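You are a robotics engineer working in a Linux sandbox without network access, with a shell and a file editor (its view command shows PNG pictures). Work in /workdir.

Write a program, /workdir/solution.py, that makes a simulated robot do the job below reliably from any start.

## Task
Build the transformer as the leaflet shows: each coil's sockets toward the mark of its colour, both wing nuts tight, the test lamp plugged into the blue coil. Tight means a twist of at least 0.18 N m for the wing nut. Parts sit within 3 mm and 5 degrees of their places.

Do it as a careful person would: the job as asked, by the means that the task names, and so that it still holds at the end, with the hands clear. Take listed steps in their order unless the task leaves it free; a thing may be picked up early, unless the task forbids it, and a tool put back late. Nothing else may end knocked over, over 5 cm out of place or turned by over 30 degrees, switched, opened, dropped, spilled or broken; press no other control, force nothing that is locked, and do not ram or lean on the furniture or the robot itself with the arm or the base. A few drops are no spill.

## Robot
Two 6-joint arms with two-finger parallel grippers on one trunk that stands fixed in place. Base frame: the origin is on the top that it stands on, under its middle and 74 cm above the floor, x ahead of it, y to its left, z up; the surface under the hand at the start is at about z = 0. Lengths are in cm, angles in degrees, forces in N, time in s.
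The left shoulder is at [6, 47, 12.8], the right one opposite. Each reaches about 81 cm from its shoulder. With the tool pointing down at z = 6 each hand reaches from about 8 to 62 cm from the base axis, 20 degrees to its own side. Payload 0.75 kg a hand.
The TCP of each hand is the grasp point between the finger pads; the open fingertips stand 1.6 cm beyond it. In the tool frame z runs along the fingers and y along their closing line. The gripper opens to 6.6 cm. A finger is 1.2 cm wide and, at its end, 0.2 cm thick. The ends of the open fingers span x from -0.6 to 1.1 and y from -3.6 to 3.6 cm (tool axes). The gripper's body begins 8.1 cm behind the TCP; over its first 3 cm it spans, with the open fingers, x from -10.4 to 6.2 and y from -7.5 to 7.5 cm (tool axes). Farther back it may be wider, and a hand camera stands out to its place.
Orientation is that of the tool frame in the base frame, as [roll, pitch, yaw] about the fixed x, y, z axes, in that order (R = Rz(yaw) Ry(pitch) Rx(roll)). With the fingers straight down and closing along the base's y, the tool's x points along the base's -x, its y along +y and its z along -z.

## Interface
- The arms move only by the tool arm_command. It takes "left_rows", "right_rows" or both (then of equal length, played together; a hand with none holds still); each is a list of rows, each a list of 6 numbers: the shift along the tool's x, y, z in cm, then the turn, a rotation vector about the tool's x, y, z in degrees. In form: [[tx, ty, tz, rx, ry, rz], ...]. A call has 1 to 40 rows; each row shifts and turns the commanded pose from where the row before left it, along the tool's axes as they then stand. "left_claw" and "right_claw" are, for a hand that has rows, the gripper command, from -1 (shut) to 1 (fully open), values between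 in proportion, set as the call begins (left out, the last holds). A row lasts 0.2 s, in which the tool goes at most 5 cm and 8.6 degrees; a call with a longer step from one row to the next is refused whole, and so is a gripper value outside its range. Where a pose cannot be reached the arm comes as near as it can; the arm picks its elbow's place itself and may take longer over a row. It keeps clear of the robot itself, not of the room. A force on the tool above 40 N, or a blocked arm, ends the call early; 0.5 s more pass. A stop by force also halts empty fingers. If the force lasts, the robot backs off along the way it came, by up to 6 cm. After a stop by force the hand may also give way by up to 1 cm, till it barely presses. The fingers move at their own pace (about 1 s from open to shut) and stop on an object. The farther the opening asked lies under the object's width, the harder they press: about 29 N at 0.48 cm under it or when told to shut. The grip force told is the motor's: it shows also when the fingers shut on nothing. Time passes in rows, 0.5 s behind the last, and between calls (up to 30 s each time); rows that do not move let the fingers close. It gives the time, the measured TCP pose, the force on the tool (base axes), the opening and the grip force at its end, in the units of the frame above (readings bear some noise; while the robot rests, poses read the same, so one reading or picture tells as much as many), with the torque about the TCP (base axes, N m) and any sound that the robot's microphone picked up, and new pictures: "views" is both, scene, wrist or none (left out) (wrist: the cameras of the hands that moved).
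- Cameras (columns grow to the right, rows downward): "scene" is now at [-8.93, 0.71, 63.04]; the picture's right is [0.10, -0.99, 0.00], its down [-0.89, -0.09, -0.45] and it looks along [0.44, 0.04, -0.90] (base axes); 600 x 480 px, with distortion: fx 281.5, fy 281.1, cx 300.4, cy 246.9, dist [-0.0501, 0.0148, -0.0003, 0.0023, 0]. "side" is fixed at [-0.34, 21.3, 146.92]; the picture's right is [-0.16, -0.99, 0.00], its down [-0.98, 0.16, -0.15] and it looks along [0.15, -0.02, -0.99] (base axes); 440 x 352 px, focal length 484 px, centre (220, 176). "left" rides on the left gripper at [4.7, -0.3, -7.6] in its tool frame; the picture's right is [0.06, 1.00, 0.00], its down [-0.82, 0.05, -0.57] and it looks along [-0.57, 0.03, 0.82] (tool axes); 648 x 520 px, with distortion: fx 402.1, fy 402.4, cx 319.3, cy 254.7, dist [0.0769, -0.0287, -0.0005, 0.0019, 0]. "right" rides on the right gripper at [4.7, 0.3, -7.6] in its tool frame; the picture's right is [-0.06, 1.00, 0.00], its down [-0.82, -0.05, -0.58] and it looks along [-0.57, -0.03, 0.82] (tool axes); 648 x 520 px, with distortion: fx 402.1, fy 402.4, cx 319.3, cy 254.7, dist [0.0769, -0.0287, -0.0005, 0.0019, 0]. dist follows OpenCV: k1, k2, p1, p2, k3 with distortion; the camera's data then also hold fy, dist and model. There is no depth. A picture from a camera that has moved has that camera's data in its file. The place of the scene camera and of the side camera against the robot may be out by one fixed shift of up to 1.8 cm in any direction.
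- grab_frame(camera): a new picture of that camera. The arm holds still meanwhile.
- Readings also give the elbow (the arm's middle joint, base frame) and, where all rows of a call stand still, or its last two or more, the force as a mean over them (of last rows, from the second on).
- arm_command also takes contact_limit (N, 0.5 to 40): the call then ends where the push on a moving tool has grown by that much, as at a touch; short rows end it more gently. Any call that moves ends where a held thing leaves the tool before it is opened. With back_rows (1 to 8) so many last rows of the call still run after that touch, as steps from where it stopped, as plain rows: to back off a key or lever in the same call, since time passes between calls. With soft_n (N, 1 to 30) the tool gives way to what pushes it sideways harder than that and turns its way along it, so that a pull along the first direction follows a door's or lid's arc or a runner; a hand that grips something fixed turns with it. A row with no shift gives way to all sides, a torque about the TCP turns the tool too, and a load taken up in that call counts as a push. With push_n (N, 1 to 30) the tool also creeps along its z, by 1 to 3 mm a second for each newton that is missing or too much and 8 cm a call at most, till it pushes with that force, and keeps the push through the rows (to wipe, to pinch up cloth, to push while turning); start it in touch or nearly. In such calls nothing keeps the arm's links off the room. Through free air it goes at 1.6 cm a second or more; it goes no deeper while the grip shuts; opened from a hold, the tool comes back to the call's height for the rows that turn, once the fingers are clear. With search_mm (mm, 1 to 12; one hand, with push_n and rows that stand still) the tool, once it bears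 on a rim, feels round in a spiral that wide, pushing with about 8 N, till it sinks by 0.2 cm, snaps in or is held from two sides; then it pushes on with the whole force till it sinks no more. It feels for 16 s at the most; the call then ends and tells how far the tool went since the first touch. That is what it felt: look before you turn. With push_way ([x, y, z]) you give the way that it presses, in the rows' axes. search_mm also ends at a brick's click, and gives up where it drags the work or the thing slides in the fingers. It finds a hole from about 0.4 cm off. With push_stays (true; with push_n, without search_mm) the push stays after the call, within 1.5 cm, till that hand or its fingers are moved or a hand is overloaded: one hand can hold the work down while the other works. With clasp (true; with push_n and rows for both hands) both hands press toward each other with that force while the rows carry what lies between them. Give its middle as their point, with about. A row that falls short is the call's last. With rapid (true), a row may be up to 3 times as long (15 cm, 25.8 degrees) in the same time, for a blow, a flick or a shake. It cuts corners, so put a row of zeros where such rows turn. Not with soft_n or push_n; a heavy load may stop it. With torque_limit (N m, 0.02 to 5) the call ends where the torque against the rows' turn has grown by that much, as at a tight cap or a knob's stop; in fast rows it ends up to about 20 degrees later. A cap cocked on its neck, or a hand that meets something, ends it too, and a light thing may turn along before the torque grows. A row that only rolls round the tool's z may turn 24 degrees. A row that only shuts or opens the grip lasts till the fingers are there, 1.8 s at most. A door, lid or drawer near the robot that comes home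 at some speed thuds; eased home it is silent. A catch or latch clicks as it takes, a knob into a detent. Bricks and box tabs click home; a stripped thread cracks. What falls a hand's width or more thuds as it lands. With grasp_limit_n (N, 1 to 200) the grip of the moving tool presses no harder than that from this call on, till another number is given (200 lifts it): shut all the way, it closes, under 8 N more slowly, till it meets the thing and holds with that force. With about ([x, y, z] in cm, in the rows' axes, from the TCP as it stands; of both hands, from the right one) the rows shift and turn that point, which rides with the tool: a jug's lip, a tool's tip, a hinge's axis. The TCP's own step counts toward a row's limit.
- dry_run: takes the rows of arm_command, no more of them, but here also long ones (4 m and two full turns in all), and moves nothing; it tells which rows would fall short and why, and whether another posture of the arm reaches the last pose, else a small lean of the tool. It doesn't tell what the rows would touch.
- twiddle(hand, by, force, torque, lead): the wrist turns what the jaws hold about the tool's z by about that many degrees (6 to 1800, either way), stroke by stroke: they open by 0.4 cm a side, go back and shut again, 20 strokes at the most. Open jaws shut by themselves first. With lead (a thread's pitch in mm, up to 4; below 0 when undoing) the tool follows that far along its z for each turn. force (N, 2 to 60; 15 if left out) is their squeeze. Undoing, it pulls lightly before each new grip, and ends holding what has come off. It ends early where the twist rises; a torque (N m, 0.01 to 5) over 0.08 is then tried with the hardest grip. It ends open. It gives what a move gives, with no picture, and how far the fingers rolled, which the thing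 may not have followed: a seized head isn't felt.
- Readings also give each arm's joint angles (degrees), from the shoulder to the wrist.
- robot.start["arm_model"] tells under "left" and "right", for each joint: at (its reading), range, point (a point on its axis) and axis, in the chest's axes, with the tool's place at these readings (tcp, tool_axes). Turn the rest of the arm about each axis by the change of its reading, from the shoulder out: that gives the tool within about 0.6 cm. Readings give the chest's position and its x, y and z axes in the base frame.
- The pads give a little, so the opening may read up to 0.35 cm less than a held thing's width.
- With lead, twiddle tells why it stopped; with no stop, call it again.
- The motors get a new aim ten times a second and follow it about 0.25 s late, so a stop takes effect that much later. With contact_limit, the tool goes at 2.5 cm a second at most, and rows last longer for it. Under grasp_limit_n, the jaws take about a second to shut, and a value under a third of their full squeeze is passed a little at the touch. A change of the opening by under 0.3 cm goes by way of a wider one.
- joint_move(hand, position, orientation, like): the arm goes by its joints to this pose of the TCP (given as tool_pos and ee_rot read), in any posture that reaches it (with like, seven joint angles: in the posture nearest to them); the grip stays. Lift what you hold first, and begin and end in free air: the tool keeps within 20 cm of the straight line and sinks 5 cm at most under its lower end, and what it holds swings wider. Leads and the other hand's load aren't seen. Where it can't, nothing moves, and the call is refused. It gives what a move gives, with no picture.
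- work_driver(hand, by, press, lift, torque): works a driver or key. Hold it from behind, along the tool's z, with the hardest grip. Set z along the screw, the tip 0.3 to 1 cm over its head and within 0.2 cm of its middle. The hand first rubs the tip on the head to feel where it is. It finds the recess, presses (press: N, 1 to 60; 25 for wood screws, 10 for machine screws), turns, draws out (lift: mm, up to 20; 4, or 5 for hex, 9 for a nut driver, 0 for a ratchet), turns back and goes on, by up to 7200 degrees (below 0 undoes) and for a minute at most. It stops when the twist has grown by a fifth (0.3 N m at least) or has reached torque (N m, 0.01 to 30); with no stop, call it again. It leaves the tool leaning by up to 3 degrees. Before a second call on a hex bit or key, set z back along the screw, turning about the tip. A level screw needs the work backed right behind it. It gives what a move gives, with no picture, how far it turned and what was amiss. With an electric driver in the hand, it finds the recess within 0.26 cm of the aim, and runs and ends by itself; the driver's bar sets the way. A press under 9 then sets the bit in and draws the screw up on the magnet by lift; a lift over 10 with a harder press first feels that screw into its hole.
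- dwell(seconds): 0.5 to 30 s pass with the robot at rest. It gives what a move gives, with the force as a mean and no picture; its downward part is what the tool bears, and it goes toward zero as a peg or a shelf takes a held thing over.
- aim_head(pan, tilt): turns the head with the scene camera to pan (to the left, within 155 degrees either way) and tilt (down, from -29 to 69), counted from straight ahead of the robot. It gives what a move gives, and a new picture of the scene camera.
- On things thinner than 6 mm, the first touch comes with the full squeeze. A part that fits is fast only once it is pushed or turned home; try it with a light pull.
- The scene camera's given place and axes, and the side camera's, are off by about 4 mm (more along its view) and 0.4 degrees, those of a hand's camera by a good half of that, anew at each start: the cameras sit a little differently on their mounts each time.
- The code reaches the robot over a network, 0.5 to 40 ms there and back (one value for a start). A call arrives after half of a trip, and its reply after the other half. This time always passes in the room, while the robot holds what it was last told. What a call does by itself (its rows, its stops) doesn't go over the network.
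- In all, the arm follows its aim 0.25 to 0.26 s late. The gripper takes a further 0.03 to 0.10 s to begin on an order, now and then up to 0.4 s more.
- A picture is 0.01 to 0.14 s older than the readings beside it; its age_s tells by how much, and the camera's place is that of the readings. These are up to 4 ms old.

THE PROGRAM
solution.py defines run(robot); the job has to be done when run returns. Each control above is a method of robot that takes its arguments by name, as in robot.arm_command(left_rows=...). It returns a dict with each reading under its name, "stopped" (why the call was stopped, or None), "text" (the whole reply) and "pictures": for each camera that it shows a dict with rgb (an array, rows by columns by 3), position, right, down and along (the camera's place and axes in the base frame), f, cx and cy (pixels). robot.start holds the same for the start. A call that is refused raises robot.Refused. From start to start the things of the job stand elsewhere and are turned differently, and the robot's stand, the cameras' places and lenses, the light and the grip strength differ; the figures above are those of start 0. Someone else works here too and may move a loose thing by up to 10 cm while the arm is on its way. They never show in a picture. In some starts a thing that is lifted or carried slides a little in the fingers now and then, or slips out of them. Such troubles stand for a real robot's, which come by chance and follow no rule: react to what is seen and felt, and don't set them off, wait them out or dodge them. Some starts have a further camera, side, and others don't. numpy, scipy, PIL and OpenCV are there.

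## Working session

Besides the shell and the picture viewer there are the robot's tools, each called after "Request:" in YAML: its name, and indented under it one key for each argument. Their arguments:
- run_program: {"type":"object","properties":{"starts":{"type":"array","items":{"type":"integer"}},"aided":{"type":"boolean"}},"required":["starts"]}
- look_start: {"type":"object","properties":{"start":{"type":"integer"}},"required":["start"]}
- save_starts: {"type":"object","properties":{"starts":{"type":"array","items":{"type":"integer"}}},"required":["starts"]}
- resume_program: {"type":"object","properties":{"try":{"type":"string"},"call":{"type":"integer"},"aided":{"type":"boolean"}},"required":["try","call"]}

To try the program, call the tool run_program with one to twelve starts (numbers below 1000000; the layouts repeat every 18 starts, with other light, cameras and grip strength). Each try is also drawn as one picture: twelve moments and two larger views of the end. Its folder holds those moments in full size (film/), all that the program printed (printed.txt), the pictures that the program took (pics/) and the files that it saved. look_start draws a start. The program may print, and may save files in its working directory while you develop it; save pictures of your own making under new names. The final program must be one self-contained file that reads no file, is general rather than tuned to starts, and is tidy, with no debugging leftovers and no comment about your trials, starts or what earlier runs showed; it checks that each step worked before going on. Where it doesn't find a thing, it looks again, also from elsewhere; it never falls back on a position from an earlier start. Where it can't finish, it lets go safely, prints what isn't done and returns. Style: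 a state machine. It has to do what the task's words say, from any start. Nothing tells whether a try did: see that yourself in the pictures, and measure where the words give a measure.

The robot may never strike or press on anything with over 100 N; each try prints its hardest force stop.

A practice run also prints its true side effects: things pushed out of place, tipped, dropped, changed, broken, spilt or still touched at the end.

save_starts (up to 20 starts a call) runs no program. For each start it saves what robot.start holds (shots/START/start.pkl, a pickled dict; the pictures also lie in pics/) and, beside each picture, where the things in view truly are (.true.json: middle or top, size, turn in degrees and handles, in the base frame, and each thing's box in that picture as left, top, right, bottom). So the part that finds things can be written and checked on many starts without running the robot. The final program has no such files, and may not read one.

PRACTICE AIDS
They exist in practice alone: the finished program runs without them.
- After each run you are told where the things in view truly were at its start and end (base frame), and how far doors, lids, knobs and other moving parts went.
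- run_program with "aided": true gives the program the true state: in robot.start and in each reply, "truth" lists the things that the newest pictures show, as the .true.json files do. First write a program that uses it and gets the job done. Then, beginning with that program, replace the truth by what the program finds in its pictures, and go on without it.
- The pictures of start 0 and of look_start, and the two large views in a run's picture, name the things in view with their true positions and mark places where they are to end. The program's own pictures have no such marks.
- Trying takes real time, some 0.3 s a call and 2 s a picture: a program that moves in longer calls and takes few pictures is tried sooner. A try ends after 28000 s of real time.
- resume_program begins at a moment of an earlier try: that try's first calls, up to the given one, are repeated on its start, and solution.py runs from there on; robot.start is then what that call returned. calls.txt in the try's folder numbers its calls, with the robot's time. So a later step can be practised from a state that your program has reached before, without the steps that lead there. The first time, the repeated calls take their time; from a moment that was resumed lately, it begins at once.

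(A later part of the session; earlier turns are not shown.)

View /tmp/v/m0.png

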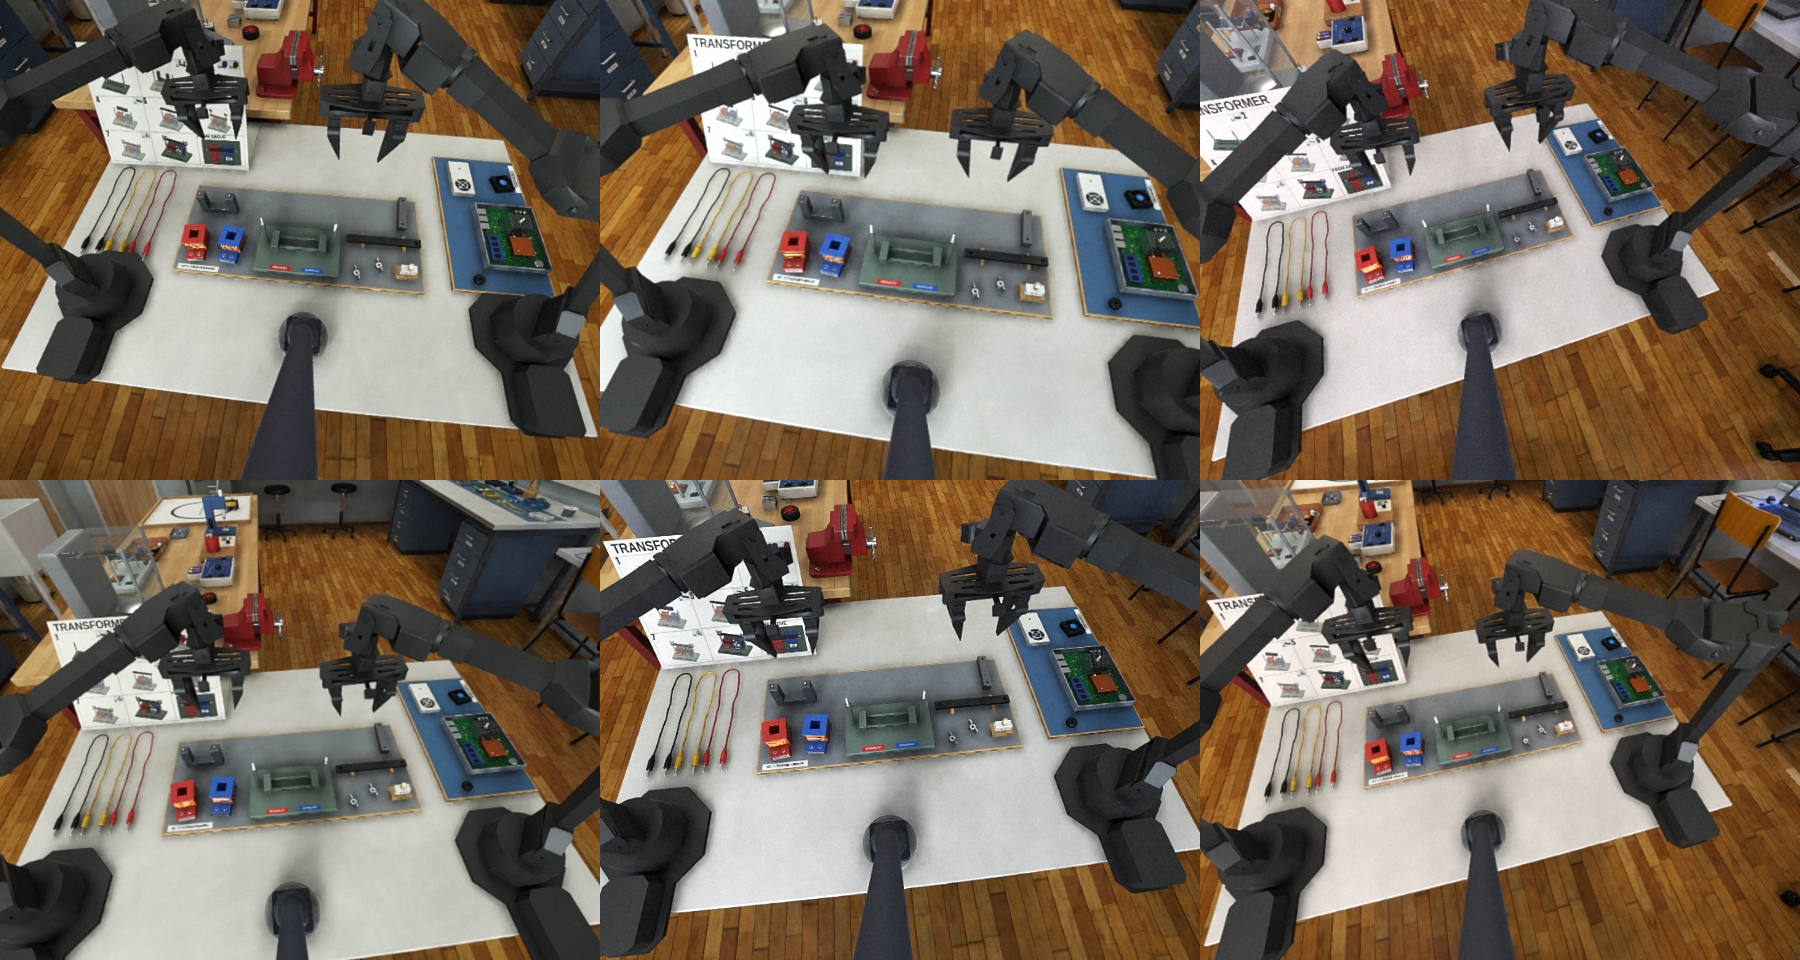

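View /tmp/v/m2.png

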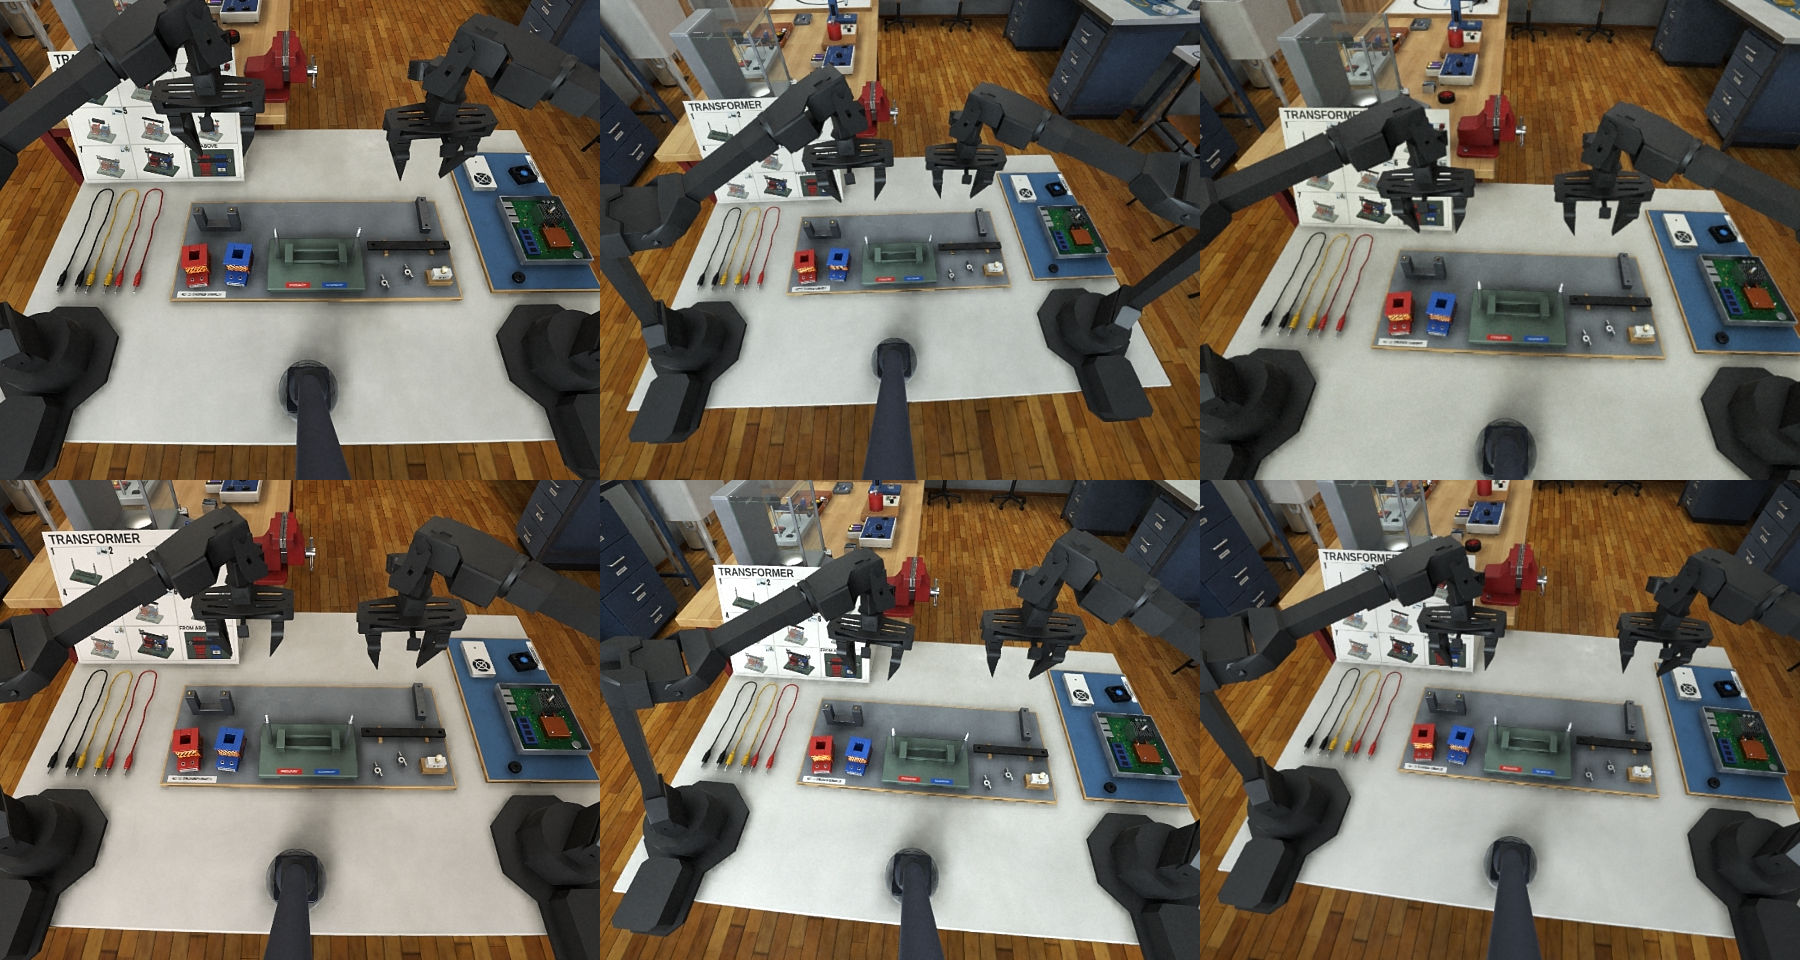

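```bash
cd /workdir; mkdir -p dev; cat > dev/base.py <<'E'
import numpy as np, cv2, pickle
from scipy.spatial.transform import Rotation as Rot
DOWN=np.diag([-1.,1.,-1.])
def Rz(a): return Rot.from_euler('z',a,degrees=True).as_matrix()
def Ry(a): return Rot.from_euler('y',a,degrees=True).as_matrix()
def Rx(a): return Rot.from_euler('x',a,degrees=True).as_matrix()
class B:
    def __init__(s,robot):
        s.r=robot; s.last=robot.start; s.cmd={h:s.pose(h) for h in('left','right')}; s.log=[]
    def pose(s,h):
        return np.array(s.last[h+'_tool_pos'],float),Rot.from_euler('xyz',s.last[h+'_ee_rot'],degrees=True).as_matrix()
    def rows(s,p0,R0,p1,R1,step=3.0,turn=7.0):
        rv=Rot.from_matrix(R0.T@R1).as_rotvec(degrees=True)
        n=int(max(1,np.ceil(np.linalg.norm(p1-p0)/step),np.ceil(np.linalg.norm(rv)/turn)))
        out=[];R=R0
        for i in range(n):
            out.append(list(R.T@(p1-p0)/n)+list(rv/n)); R=R@Rot.from_rotvec(rv/n,degrees=True).as_matrix()
        return [[float(v) for v in r] for r in out]
    def go(s,h,p,R,claw=None,frm='cmd',step=3.0,**k):
        p=np.array(p,float)
        p0,R0=s.cmd[h] if frm=='cmd' else s.pose(h)
        a={h+'_rows':s.rows(p0,R0,p,R,step)}
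        if claw is not None: a[h+'_claw']=claw
        s.last=s.r.arm_command(**a,**k); s.cmd[h]=(p,R)
        q,Q=s.pose(h)
        print(h,'t',s.last['time_s'],'want',p.round(2),'err',(q-p).round(2),Rot.from_matrix(Q@R.T).as_rotvec(degrees=True).round(1),'F',s.last[h+'_contact_force'],s.last[h+'_moment'],'w',s.last[h+'_grip_width'],s.last[h+'_grip_force'],s.last['stopped'],s.last[h+'_joint angles'])
        return s.last
    def snap(s,c,tag=''):
        r=s.r.grab_frame(camera=c); s.log.append((tag,c,dict(s.last),r)); return r
    def save(s):
        pickle.dump(s.log,open('log.pkl','wb'))
E
cat > dev/e1.py <<'E'
def run(robot):
    b=B(robot)
    print(robot.start.keys())
    b.go('left',[36,36,26],Ry(-35)@DOWN); r=b.snap('left','leaf'); print(r.keys()); print(r['text'])
    b.go('left',[44,46,24],Ry(-30)@DOWN); b.snap('left','leaf')
    b.go('left',[44,36,24],Ry(-30)@DOWN); b.snap('left','leaf')
    b.go('left',[44,26,24],Ry(-30)@DOWN); b.snap('left','leaf')
    b.go('left',[41,26,14],Ry(-30)@DOWN); b.snap('left','leaf')
    b.go('left',[41,36,14],Ry(-30)@DOWN); b.snap('left','leaf')
    b.go('left',[41,46,14],Ry(-30)@DOWN); b.snap('left','leaf')
    b.go('left',[30,30,22],DOWN)
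    b.go('left',[30,19.5,14],DOWN); b.snap('left','core')
    b.go('left',[18,18.5,11],DOWN); b.snap('left','coils')
    b.go('left',[22,18.5,11],DOWN); b.snap('left','coils')
    b.go('left',[22,18.5,20],DOWN)
    b.go('right',[25,-25,20],DOWN)
    b.go('left',[20,-2,19],DOWN); b.snap('left','stand')
    b.go('left',[26,-2,19],Ry(20)@DOWN); b.snap('left','stand')
    b.go('left',[26,25,22],DOWN)
    b.go('right',[20,-18,7],DOWN); b.snap('right','nuts')
    b.go('right',[20,-27,10],DOWN); b.snap('right','lamp')
    b.go('right',[27,-22,9],DOWN); b.snap('right','bar')
    b.go('right',[36,-27,8],DOWN); b.snap('right','yoke')
    b.go('right',[30,-27,22],DOWN)
    b.snap('scene')
    b.save()
E
cat dev/base.py dev/e1.py > solution.py
```

```text
(no output)
```

Request:
run_program:
  starts: [2]
  aided: true

```text
start 2: the program ran to its end; ended at 33 s after 38 calls; force stops 0; side effects: none; picture: runs/002_start2/film.png
truly, at the start (base frame, cm): iron core middle [35.6, 19.5, 4.6], turned -90.0 degrees; red coil middle [24.5, 22.8, 3.1], turned -82.0 degrees; blue coil middle [24.8, 14.1, 3.1], turned -96.0 degrees; iron yoke middle [38.4, -27.5, 2.0], turned -4.0 degrees; clamp bar middle [29.8, -22.5, 2.2], turned -90.0 degrees; wing nut middle [20.9, -16.0, 2.0], turned -160.0 degrees; wing nut middle [23.3, -21.2, 2.0], turned -160.0 degrees; test lamp middle [22.1, -27.5, 3.8], turned -90.0 degrees; core stand middle [25.3, -2.0, 7.2], turned -90.0 degrees; grey work board middle [30.6, -2.0, 1.3], turned -90.0 degrees; red patch lead middle [37.0, 38.0, 0.2]; red banana plug middle [22.0, 36.0, 0.6], turned 94.0 degrees; knurled nut middle [21.9, -44.5, 1.7], turned 180.0 degrees; red banana plug middle [22.0, 40.0, 0.6],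 turned 117.0 degrees; transformer leaflet middle [60.6, 36.5, 13.3], turned -90.0 degrees; yellow banana plug middle [22.0, 42.4, 0.6], turned -95.0 degrees
truly, at the end (base frame, cm): iron core middle [35.6, 19.5, 4.6], turned -90.0 degrees; red coil middle [24.5, 22.8, 3.1], turned -82.0 degrees; blue coil middle [24.8, 14.1, 3.1], turned -96.0 degrees; iron yoke middle [38.4, -27.5, 2.0], turned -4.0 degrees; clamp bar middle [29.8, -22.5, 2.2], turned -90.0 degrees; wing nut middle [20.9, -16.0, 2.0], turned -160.0 degrees; wing nut middle [23.3, -21.2, 2.0], turned -160.0 degrees; test lamp middle [22.1, -27.5, 3.8], turned -90.0 degrees; red banana plug middle [22.0, 36.0, 0.6], turned 94.0 degrees; red banana plug middle [22.0, 40.0, 0.6], turned 117.0 degrees; yellow banana plug middle [22.0, 42.4, 0.6], turned -95.0 degrees; red patch lead middle [37.0, 38.0, 0.2]; knurled nut middle [21.9, -44.5, 1.7], turned 180.0 degrees; yellow banana plug middle [22.0, 46.4, 0.6], turned 91.0 degrees; yellow patch lead middle [37.0, 44.4, 0.2]; core stand middle [25.3, -2.0, 7.2], turned -90.0 degrees
F [6.0, 0.0, 0.3] [0.04, 0.18, -0.05] w 6.59 0.1 None [1.9, -15.3, 0.0, 129.4, -0.5, 36.4, 2.3]
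left t 13.0 want [30. 30. 22.] err [-0.32  0.18 -0.16] [-0.6 -0.2 -0.1] F [-2.8, 2.1, -3.2] [0.0, -0.15, -0.03] w 6.59 0.1 None [35.1, -13.3, 0.0, 106.2, 0.4, 86.6, 34.9]
left t 14.6 want [30.  19.5 14. ] err [-0.43  0.43  0.1 ] [-0.3  0.3 -0.1] F [-4.7, 3.9, -1.1] [0.04, 0.15, 0.03] w 6.59 0.1 None [48.7, 2.2, 0.0, 104.2, 0.4, 73.5, 48.4]
left t 16.1 want [18.  18.5 11. ] err [ 0.21  0.02 -0.06] [-0.   0.  -0.1] F [1.8, -6.1, -0.4] [0.12, 0.08, -0.01] w 6.59 0.1 None [66.8, -4.5, 0.0, 118.6, 0.0, 65.9, 66.6]
left t 17.1 want [22.  18.5 11. ] err [-0.04  0.38  0.04] [-0.5 -0.3  0.1] F [-2.7, 3.9, -1.5] [-0.17, -0.05, 0.01] w 6.59 0.0 None [60.4, -2.5, 0.0, 116.1, 0.0, 65.8, 60.5]
left t 18.3 want [22.  18.5 20. ] err [ 0.03  0.21 -0.77] [0.4 0.2 0.1] F [-0.4, -1.3, -3.6] [-0.08, -0.06, 0.01] w 6.59 0.1 None [60.5, -5.7, 0.0, 103.4, 0.0, 82.8, 60.5]
right t 19.6 want [ 25. -25.  20.] err [0.15 0.1  0.  ] [-0.2  0.3  0.3] F [4.2, 4.9, 1.6] [-0.1, 0.03, 0.0] w 6.59 0.1 None [48.9, -12.0, 0.0, 108.5, 0.1, 83.9, 48.6]
left t 21.6 want [20. -2. 19.] err [-0.22  0.28  0.07] [-0.1 -0.2 -0.2] F [-1.6, 9.8, -3.9] [-0.07, 0.03, -0.05] w 6.59 0.1 None [74.3, 31.6, 0.0, 51.0, -0.1, 97.2, 74.0]
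left t 22.8 want [26. -2. 19.] err [-0.64  0.13  0.14] [-0.1 -3.2  0.3] F [-3.3, 5.6, -0.9] [-0.02, -0.09, 0.06] w 6.59 0.1 None [62.8, 51.4, 0.0, 16.2, 17.2, 119.0, 70.5]
left t 25.6 want [26. 25. 22.] err [-0.99  0.02 -0.2 ] [-0.1 -2.1 -0.1] F [3.5, -3.8, 2.3] [0.06, 0.14, 0.03] w 6.59 0.0 None [50.2, -13.8, 0.0, 106.9, -1.5, 85.5, 50.1]
right t 27.3 want [ 20. -18.   7.] err [0.35 0.14 0.53] [ 0.6 -0.2  0.1] F [0.1, 0.5, 2.0] [-0.1, 0.09, 0.0] w 6.59 0.0 None [63.7, 0.9, 0.0, 119.6, 0.2, 58.9, 63.4]
right t 28.7 want [ 20. -27.  10.] err [ 0.04  0.47 -0.14] [ 0.1 -0.2  0.1] F [3.0, 5.2, 0.1] [0.16, -0.06, 0.01] w 6.59 0.0 None [55.7, -15.1, 0.0, 131.8, -0.1, 63.2, 55.5]
right t 29.9 want [ 27. -22.   9.] err [-0.16  0.   -0.1 ] [-0.2 -0.1  0.1] F [-4.0, -2.8, -0.3] [-0.05, 0.03, -0.02] w 6.59 0.2 None [50.3, 0.1, 0.0, 117.5, -0.1, 62.5, 50.2]
right t 31.2 want [ 36. -27.   8.] err [-0.21  0.   -0.07] [-0.1  0.2  0. ] F [-5.1, -2.7, -1.4] [-0.06, 0.02, 0.04] w 6.59 0.0 None [33.8, 6.7, 0.0, 111.1, 0.1, 62.5, 33.7]
right t 33.0 want [ 30. -27.  22.] err [ 0.2  -0.04 -0.69] [-0.5  0.8  0. ] F [1.2, 0.1, -3.4] [0.03, -0.04, 0.0] w 6.59 0.2 None [39.5, -7.9, 0.0, 101.8, 0.1, 87.1, 39.4]
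```

```bash
cd /workdir; ls -R runs/002_start2 | head -80; cat runs/002_start2/calls.txt | cut -c1-200 | head; head -c 3000 runs/002_start2/printed.txt
```

```text
runs/002_start2:
calls.txt
film
film.png
log.pkl
pics
printed.txt
solution.py

runs/002_start2/film:
00_0s.png
01_6s.png
02_6s.png
03_11s.png
04_16s.png
05_22s.png
06_22s.png
07_27s.png
08_33s.png
09_33s.png
10_33s.png
11_33s.png

runs/002_start2/pics:
000_left.json
000_left.png
000_right.json
000_right.png
000_scene.json
000_scene.png
000_side.json
000_side.png
002_left.json
002_left.png
004_left.json
004_left.png
007_left.json
007_left.png
009_left.json
009_left.png
011_left.json
011_left.png
013_left.json
013_left.png
016_left.json
016_left.png
019_left.json
019_left.png
022_left.json
022_left.png
024_left.json
024_left.png
029_left.json
029_left.png
031_left.json
031_left.png
035_right.json
035_right.png
037_right.json
037_right.png
039_right.json
039_right.png
041_right.json
041_right.png
044_scene.json
044_scene.png
1 2.6 s arm_command
2 2.6 s grab_frame
3 4.2 s arm_command
4 4.2 s grab_frame
5 5.5 s arm_command
6 5.6 s grab_frame
7 6.9 s arm_command
8 6.9 s grab_frame
9 8.3 s arm_command
10 8.3 s grab_frame
dict_keys(['stopped', 'text', 'time_s', 'left_tool_pos', 'left_ee_rot', 'left_contact_force', 'left_moment', 'left_grip_width', 'left_grip_force', 'left_joint angles', 'left_elbow', 'right_tool_pos', 'right_ee_rot', 'right_contact_force', 'right_moment', 'right_grip_width', 'right_grip_force', 'right_joint angles', 'right_elbow', 'chest position', 'chest axes', 'head pan, tilt', 'truth', 'pictures', 'arm_model'])
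left t 2.6 want [36. 36. 26.] err [ 0.03 -0.17  0.12] [-0.7  0.5  0.2] F [3.4, -3.4, 3.1] [0.07, 0.09, 0.06] w 6.59 0.0 None [30.4, -27.0, 0.0, 116.4, -18.6, 61.0, 35.6]
dict_keys(['stopped', 'text', 'taken', 'truth', 'pictures'])
taken
left t 4.2 want [44. 46. 24.] err [-0.53  0.01 -0.24] [-0.8  0.4  0.2] F [-4.0, -0.8, -2.5] [0.06, 0.04, 0.0] w 6.59 0.0 None [1.6, -15.6, 0.0, 109.7, -0.1, 56.3, 1.9]
left t 5.5 want [44. 36. 24.] err [-0.45  0.12 -0.1 ] [-0.8  0.2 -0.1] F [-4.4, 2.0, -3.2] [-0.08, -0.11, 0.0] w 6.59 0.0 None [21.0, -11.8, 0.0, 105.9, -11.3, 58.1, 24.7]
left t 6.9 want [44. 26. 24.] err [-0.4   0.19 -0.06] [-0.4  0.2 -0.1] F [-4.6, 3.6, -3.8] [-0.13, -0.06, -0.04] w 6.59 0.1 None [36.7, -2.6, 0.0, 96.0, -19.0, 63.0, 41.7]
left t 8.3 want [41. 26. 14.] err [ 0.12 -0.06  0.56] [-0.8 -0.3  0.1] F [0.3, 0.1, 3.0] [0.08, 0.1, 0.05] w 6.59 0.1 None [39.8, -2.3, 0.0, 114.2, -25.7, 46.6, 54.4]
left t 9.7 want [41. 36. 14.] err [ 0.08  0.02 -0.36] [-0.3  0.4  0.1] F [4.7, -2.2, -0.2] [0.12, 0.07, 0.01] w 6.59 0.1 None [23.4, -10.9, 0.0, 125.3, -17.7, 39.4, 34.7]
left t 11.1 want [41. 46. 14.] err [ 0.   -0.03 -0.33] [-0.7  0.5  0. ] F [6.0, 0.0, 0.3] [0.04, 0.18, -0.05] w 6.59 0.1 None [1.9, -15.3, 0.0, 129.4, -0.5, 36.4, 2.3]
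left t 13.0 want [30. 30. 22.] err [-0.32  0.18 -0.16] [-0.6 -0.2 -0.1] F [-2.8, 2.1, -3.2] [0.0, -0.15, -0.03] w 6.59 0.1 None [35.1, -13.3, 0.0, 106.2, 0.4, 86.6, 34.9]
left t 14.6 want [30.  19.5 14. ] err [-0.43  0.43  0.1 ] [-0.3  0.3 -0.1] F [-4.7, 3.9, -1.1] [0.04, 0.15, 0.03] w 6.59 0.1 None [48.7, 2.2, 0.0, 104.2, 0.4, 73.5, 48.4]
left t 16.1 want [18.  18.5 11. ] err [ 0.21  0.02 -0.06] [-0.   0.  -0.1] F [1.8, -6.1, -0.4] [0.12, 0.08, -0.01] w 6.59 0.1 None [66.8, -4.5, 0.0, 118.6, 0.0, 65.9, 66.6]
left t 17.1 want [22.  18.5 11. ] err [-0.04  0.38  0.04] [-0.5 -0.3  0.1] F [-2.7, 3.9, -1.5] [-0.17, -0.05, 0.01] w 6.59 0.0 None [60.4, -2.5, 0.0, 116.1, 0.0, 65.8, 60.5]
left t 18.3 want [22.  18.5 20. ] err [ 0.03  0.21 -0.77] [0.4 0.2 0.1] F [-0.4, -1.3, -3.6] [-0.08, -0.06, 0.01] w 6.59 0.1 None [60.5, -5.7, 0.0, 103.4, 0.0, 82.8, 60.5]
right t 19.6 want [ 25. -25.  20.] err [0.15 0.1  0.  ] [-0.2  0.3  0.3] F [4.2, 4.9, 1.6] [-0.1, 0.03, 0.0] w 6.59 0.1 None [48.9, -12.0, 0.0, 108.5, 0.1, 83.9, 48.6]
left t 21.6 want [20. -2. 19.] err [-0.22  0.28  0.07] [-0.1 -0.2 -0.2] F [-1.6, 9.8, -3.9] [-0.07, 0.03, -0.05] w 6.59 0.1 None [74.3, 31.6, 0.0, 51.0, -0.1, 97.2, 74.0]
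left t 22.8 want [26. -2. 19.] err [-0.64  0.13  0.14] [-0.1 -3.2  0.3] F [-3.3, 5.6, -0.9] [-0.02, -0.09, 0.06] w 6.59 0.1 None
```

View /workdir/runs/002_start2/film.png

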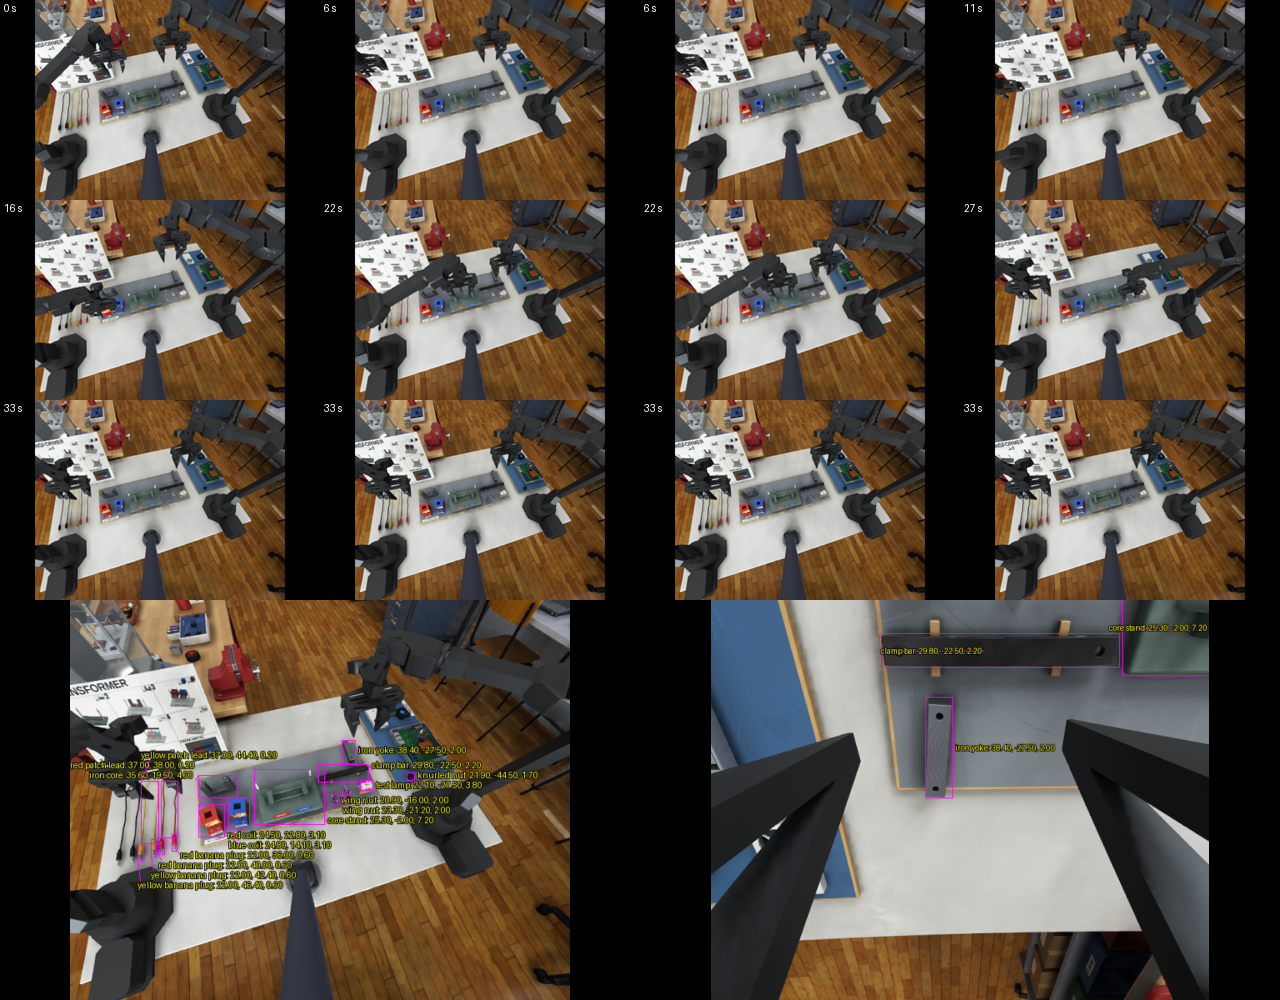

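```bash
cd /workdir; cat > dev/mont.py <<'E'
import cv2,sys,numpy as np
def mont(files,out,cols=3,rot=False,scale=1.0):
    ims=[cv2.imread(f) if isinstance(f,str) else f for f in files]
    if rot: ims=[i[::-1,::-1] for i in ims]
    H=max(i.shape[0] for i in ims);W=max(i.shape[1] for i in ims)
    ims=[np.pad(i,((0,H-i.shape[0]),(0,W-i.shape[1]),(0,0))) for i in ims]
    while len(ims)%cols: ims.append(np.zeros_like(ims[0]))
    m=np.vstack([np.hstack(ims[k:k+cols]) for k in range(0,len(ims),cols)])
    if scale!=1: m=cv2.resize(m,None,fx=scale,fy=scale,interpolation=cv2.INTER_CUBIC if scale>1 else cv2.INTER_AREA)
    cv2.imwrite(out,m)
if __name__=='__main__':
    mont(sys.argv[5:],sys.argv[1],int(sys.argv[2]),sys.argv[3]=='r',float(sys.argv[4]))
E
P=runs/002_start2/pics; python3 dev/mont.py /tmp/v/a.png 3 r 1 $P/004_left.png $P/007_left.png $P/009_left.png $P/016_left.png $P/013_left.png $P/011_left.png;  python3 dev/mont.py /tmp/v/b.png 3 r 1 $P/019_left.png $P/022_left.png $P/024_left.png $P/029_left.png $P/031_left.png $P/035_right.png $P/037_right.png $P/039_right.png $P/041_right.png; python3 dev/mont.py /tmp/v/c.png 1 r 2 $P/002_left.png
```

```text
(no output)
```

View /tmp/v/a.png

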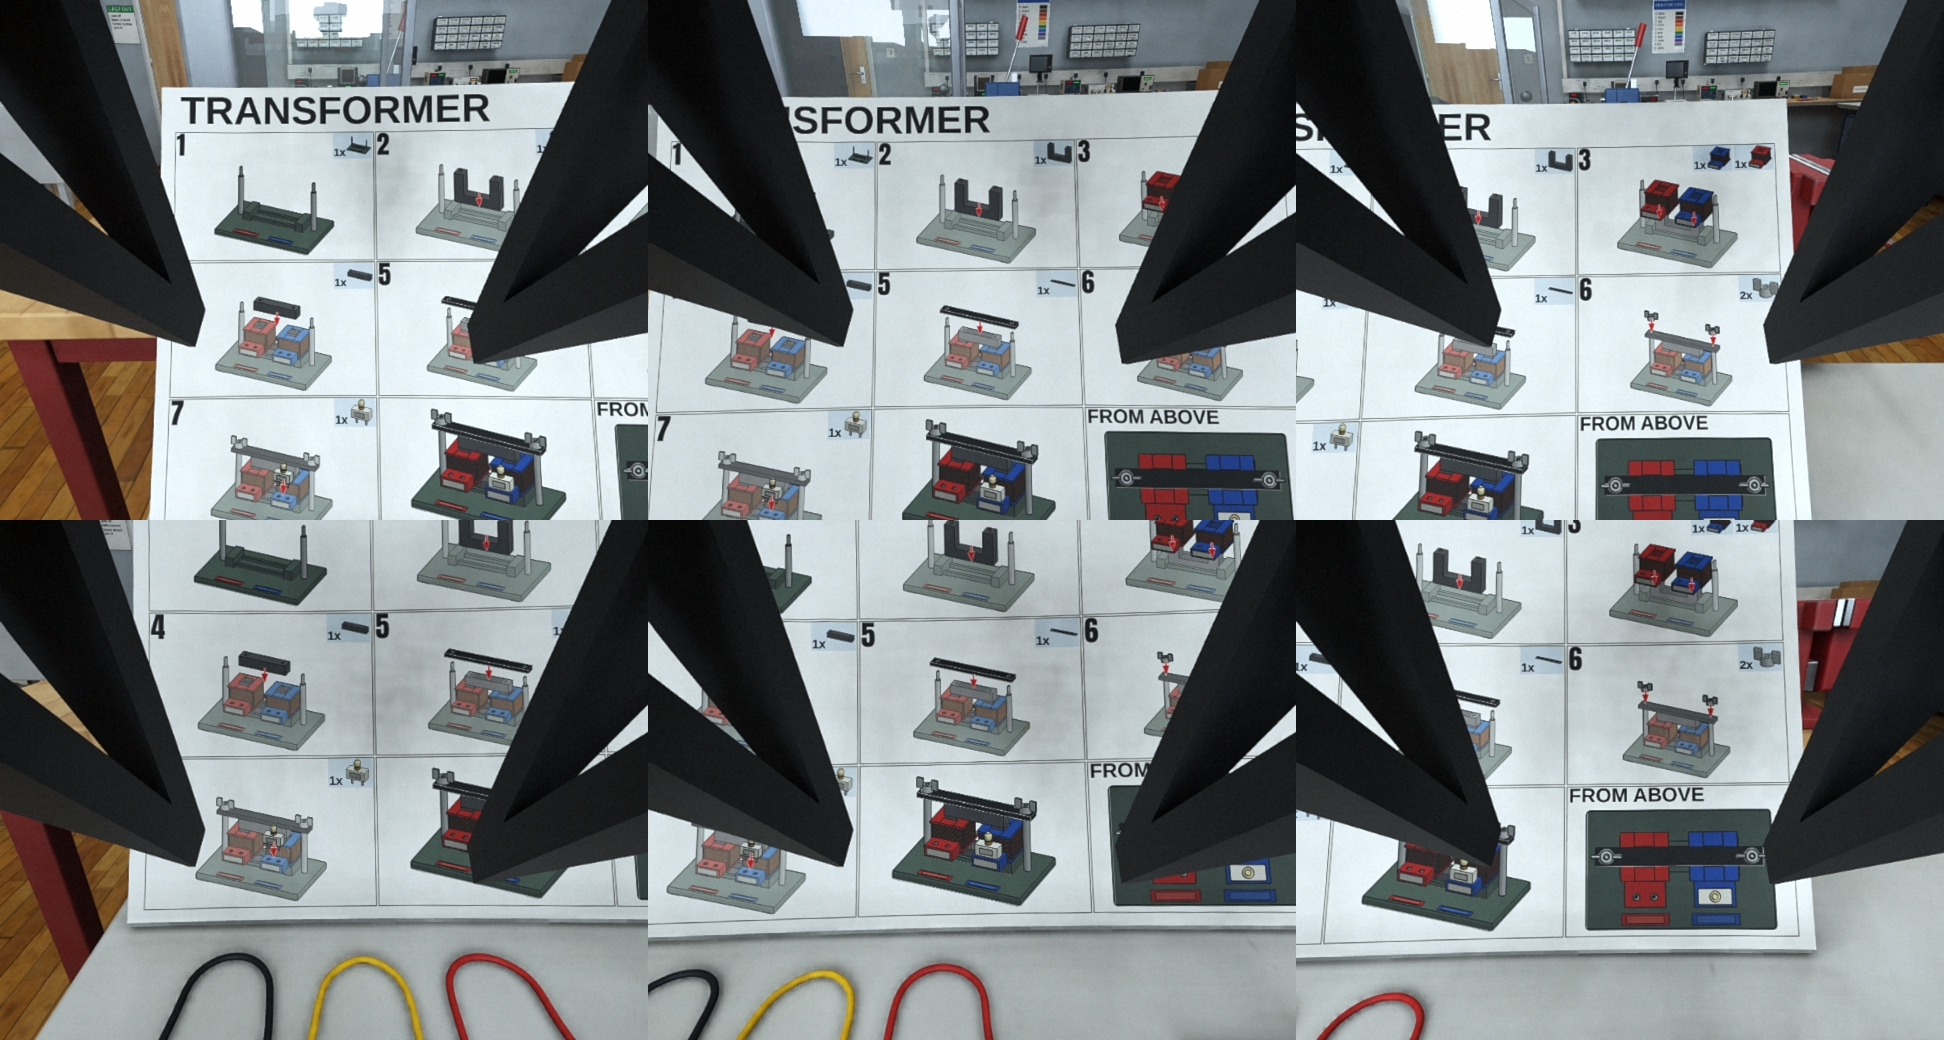

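View /tmp/v/b.png

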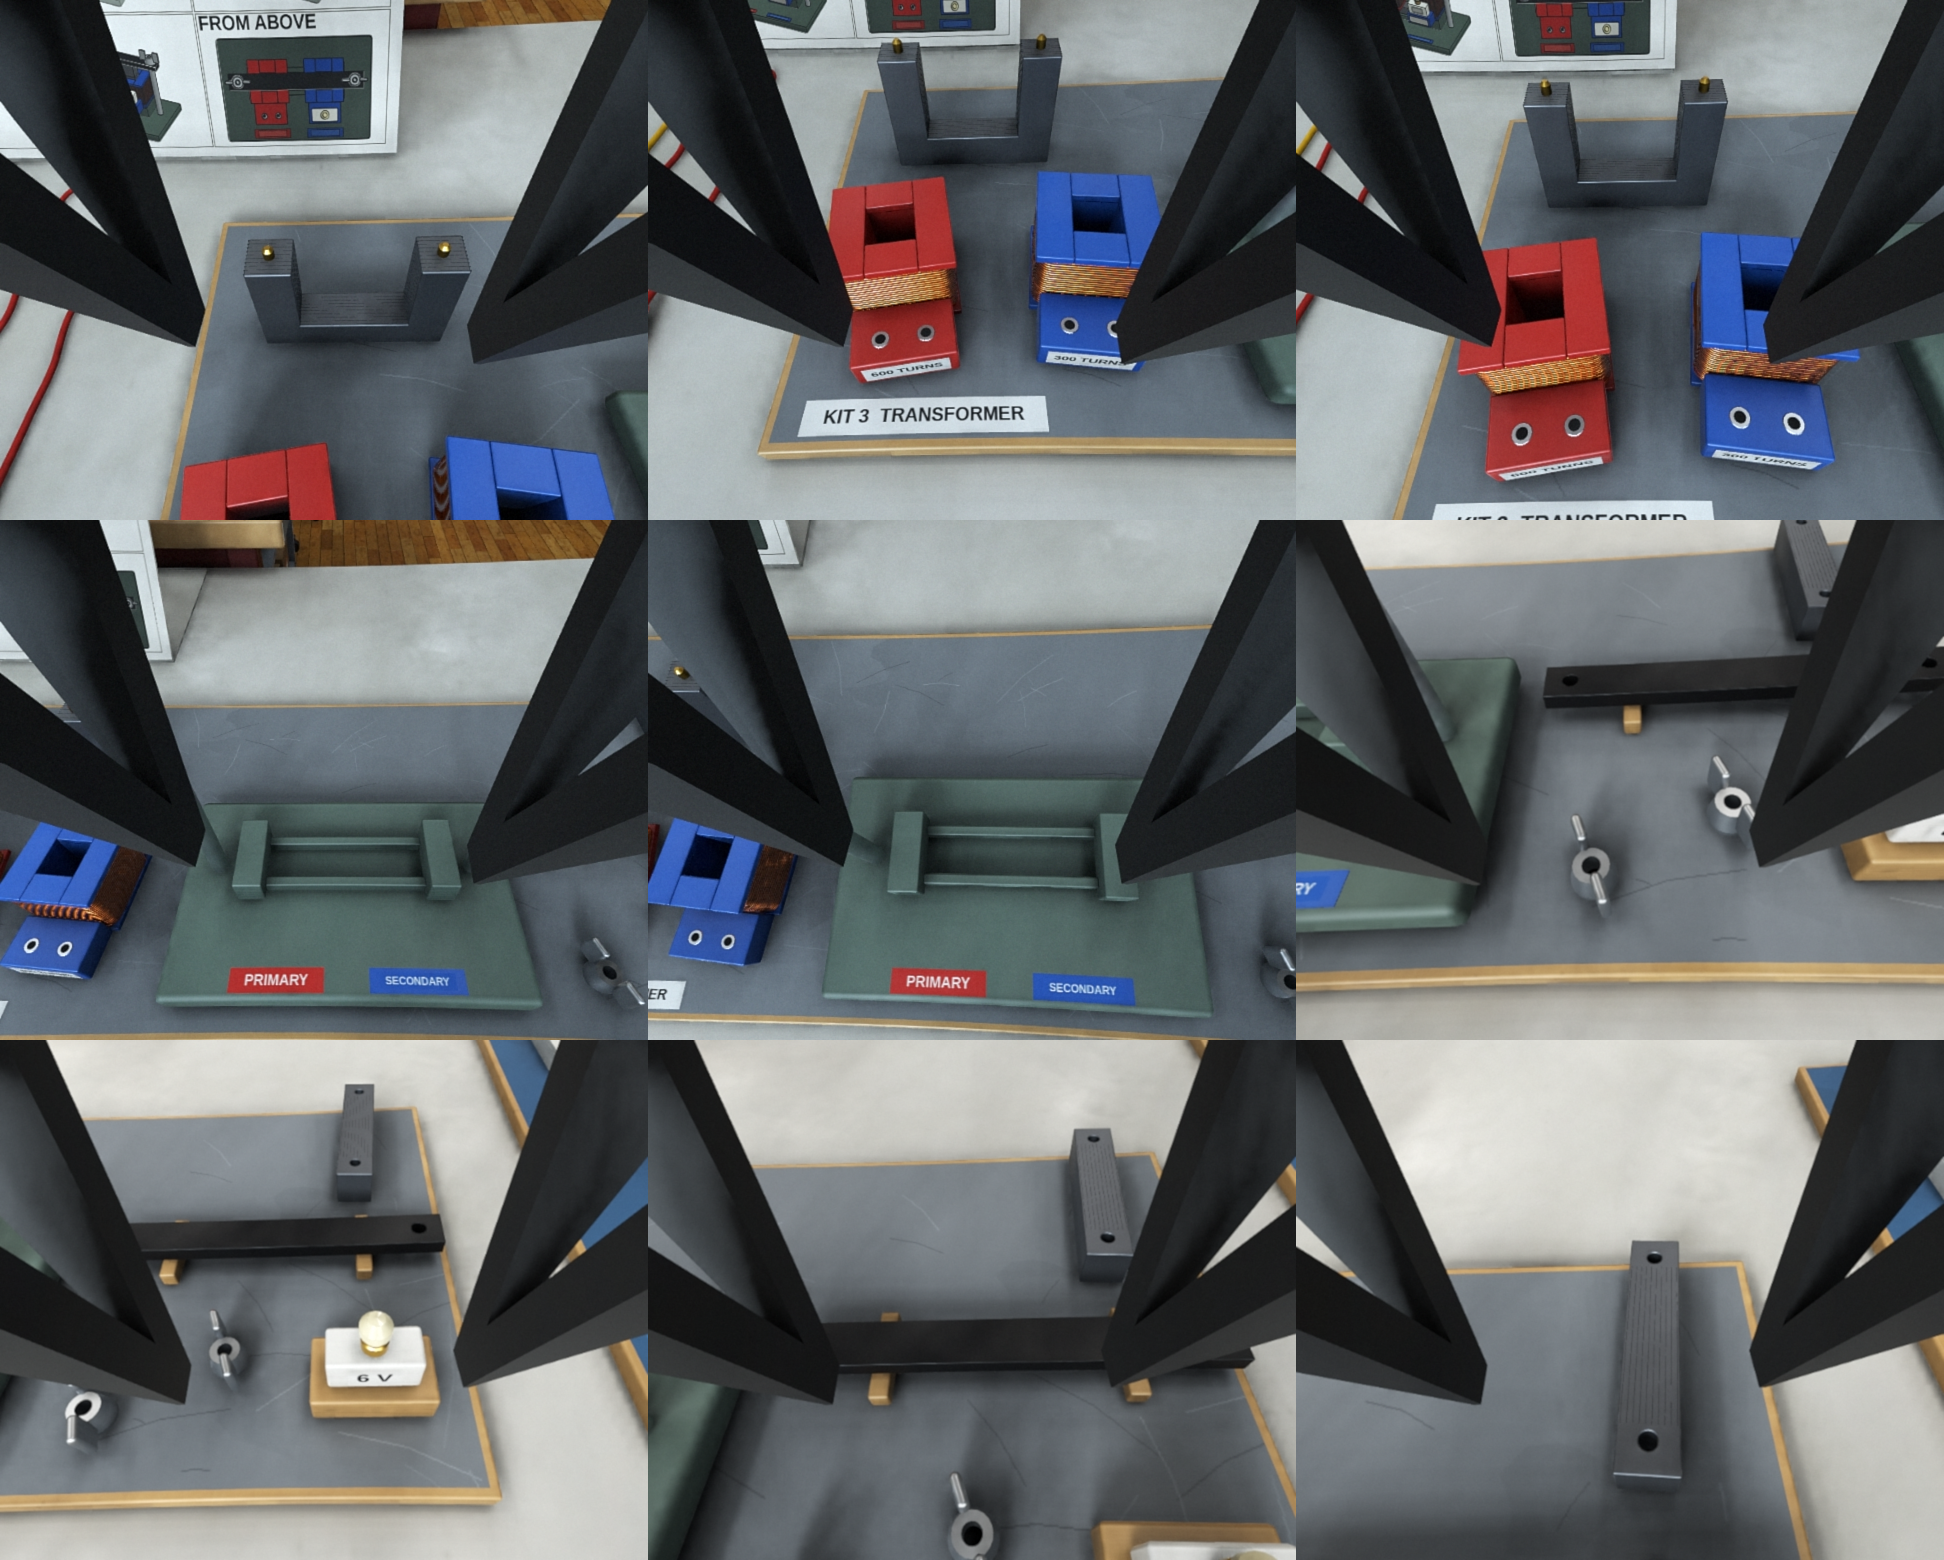

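```bash
cd /workdir; cat > dev/e2.py <<'E'
def run(robot):
    b=B(robot)
    b.go('right',[28,-28,22],DOWN)
    b.go('left',[20,14,22],DOWN)
    b.go('left',[17,5,16],Ry(-25)@DOWN); b.snap('left','stand')
    b.go('left',[17,-2,16],Ry(-25)@DOWN); b.snap('left','stand')
    b.go('left',[17,-2,9],Ry(-25)@DOWN); b.snap('left','stand')
    b.go('left',[19,5,11],Ry(-25)@DOWN); b.snap('left','stand')
    b.go('left',[19,8,18],DOWN)
    b.go('left',[26,6,18],DOWN); b.snap('left','stand')
    b.go('left',[26,9,18],Rz(-80)@DOWN); b.snap('left','stand')
    b.go('left',[27,12,15],Rz(-90)@Ry(-25)@DOWN); b.snap('left','stand')
    b.go('left',[27,25,13],Rz(-90)@Ry(-15)@DOWN); b.snap('left','coil')
    b.go('left',[25,29,8],Rz(-90)@Ry(-25)@DOWN); b.snap('left','coil')
    b.go('left',[35,28,8],Rz(-90)@Ry(-25)@DOWN); b.snap('left','core')
    b.go('left',[30,22,14],DOWN)
    b.go('left',[33,19.5,12],Ry(-10)@DOWN); b.snap('left','core')
    b.go('left',[19,14,10],DOWN); b.snap('left','coil')
    b.go('left',[16,14,5],Ry(-30)@DOWN); b.snap('left','coil')
    b.go('left',[16,22,5],Ry(-30)@DOWN); b.snap('left','coil')
    b.go('left',[22,22.8,11],DOWN); b.snap('left','coil')
    b.go('left',[22,18,14],DOWN); b.snap('left','s')
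    p=np.array([22,18,14.])
    for ax in range(3):
        for d in [.2,.2,.2,.2,.2,-.2,-.2,-.2,-.2,-.2]:
            p[ax]+=d
            b.go('left',p.copy(),DOWN)
            b.snap('left','step')
    b.go('left',[48,10,12],DOWN)
    for c in [1,0.6,0.05,-0.4,-1]:
        b.go('left',[48,10,12],DOWN,claw=c); b.go('left',[48,10,12],DOWN); b.go('left',[48,10,12],DOWN);b.snap('left','claw')
    b.go('left',[30,22,22],DOWN,claw=1)
    b.go('right',[17,-16,5],Ry(-30)@DOWN); b.snap('right','nuts')
    b.go('right',[19,-14,5.5],Rz(-60)@Ry(-30)@DOWN); b.snap('right','nuts')
    b.go('right',[21,-16,6],Ry(20)@DOWN); b.snap('right','nuts')
    b.go('right',[18,-22,10],DOWN)
    b.go('right',[18,-27.5,6],Ry(-30)@DOWN); b.snap('right','lamp')
    b.go('right',[20,-27.5,10],DOWN)
    b.go('right',[22,-27.5,9],Ry(20)@DOWN); b.snap('right','lamp')
    b.go('right',[22,-30,9],Rz(80)@Ry(-10)@DOWN); b.snap('right','lamp')
    b.go('right',[30,-24,9],Rz(90)@DOWN); b.snap('right','bar')
    b.go('right',[38,-28,7],Rz(90)@DOWN); b.snap('right','yoke')
    b.go('right',[28,-18,19],Rz(90)@DOWN)
    b.go('right',[27,-10,17],Rz(90)@DOWN); b.snap('right','stand')
    b.go('right',[26,-10,17],DOWN); b.snap('right','stand')
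    b.go('right',[26,-2,18],DOWN); b.snap('right','stand')
    b.go('left',[30,14,20],Rz(-90)@Ry(-50)@DOWN); b.snap('left','hand')
    b.go('right',[30,-2,22],Rz(90)@DOWN); b.snap('left','hand')
    b.go('right',[30,-2,22],DOWN); b.snap('left','hand')
    b.save()
E
cat dev/base.py dev/e2.py > solution.py
```

```text
(no output)
```

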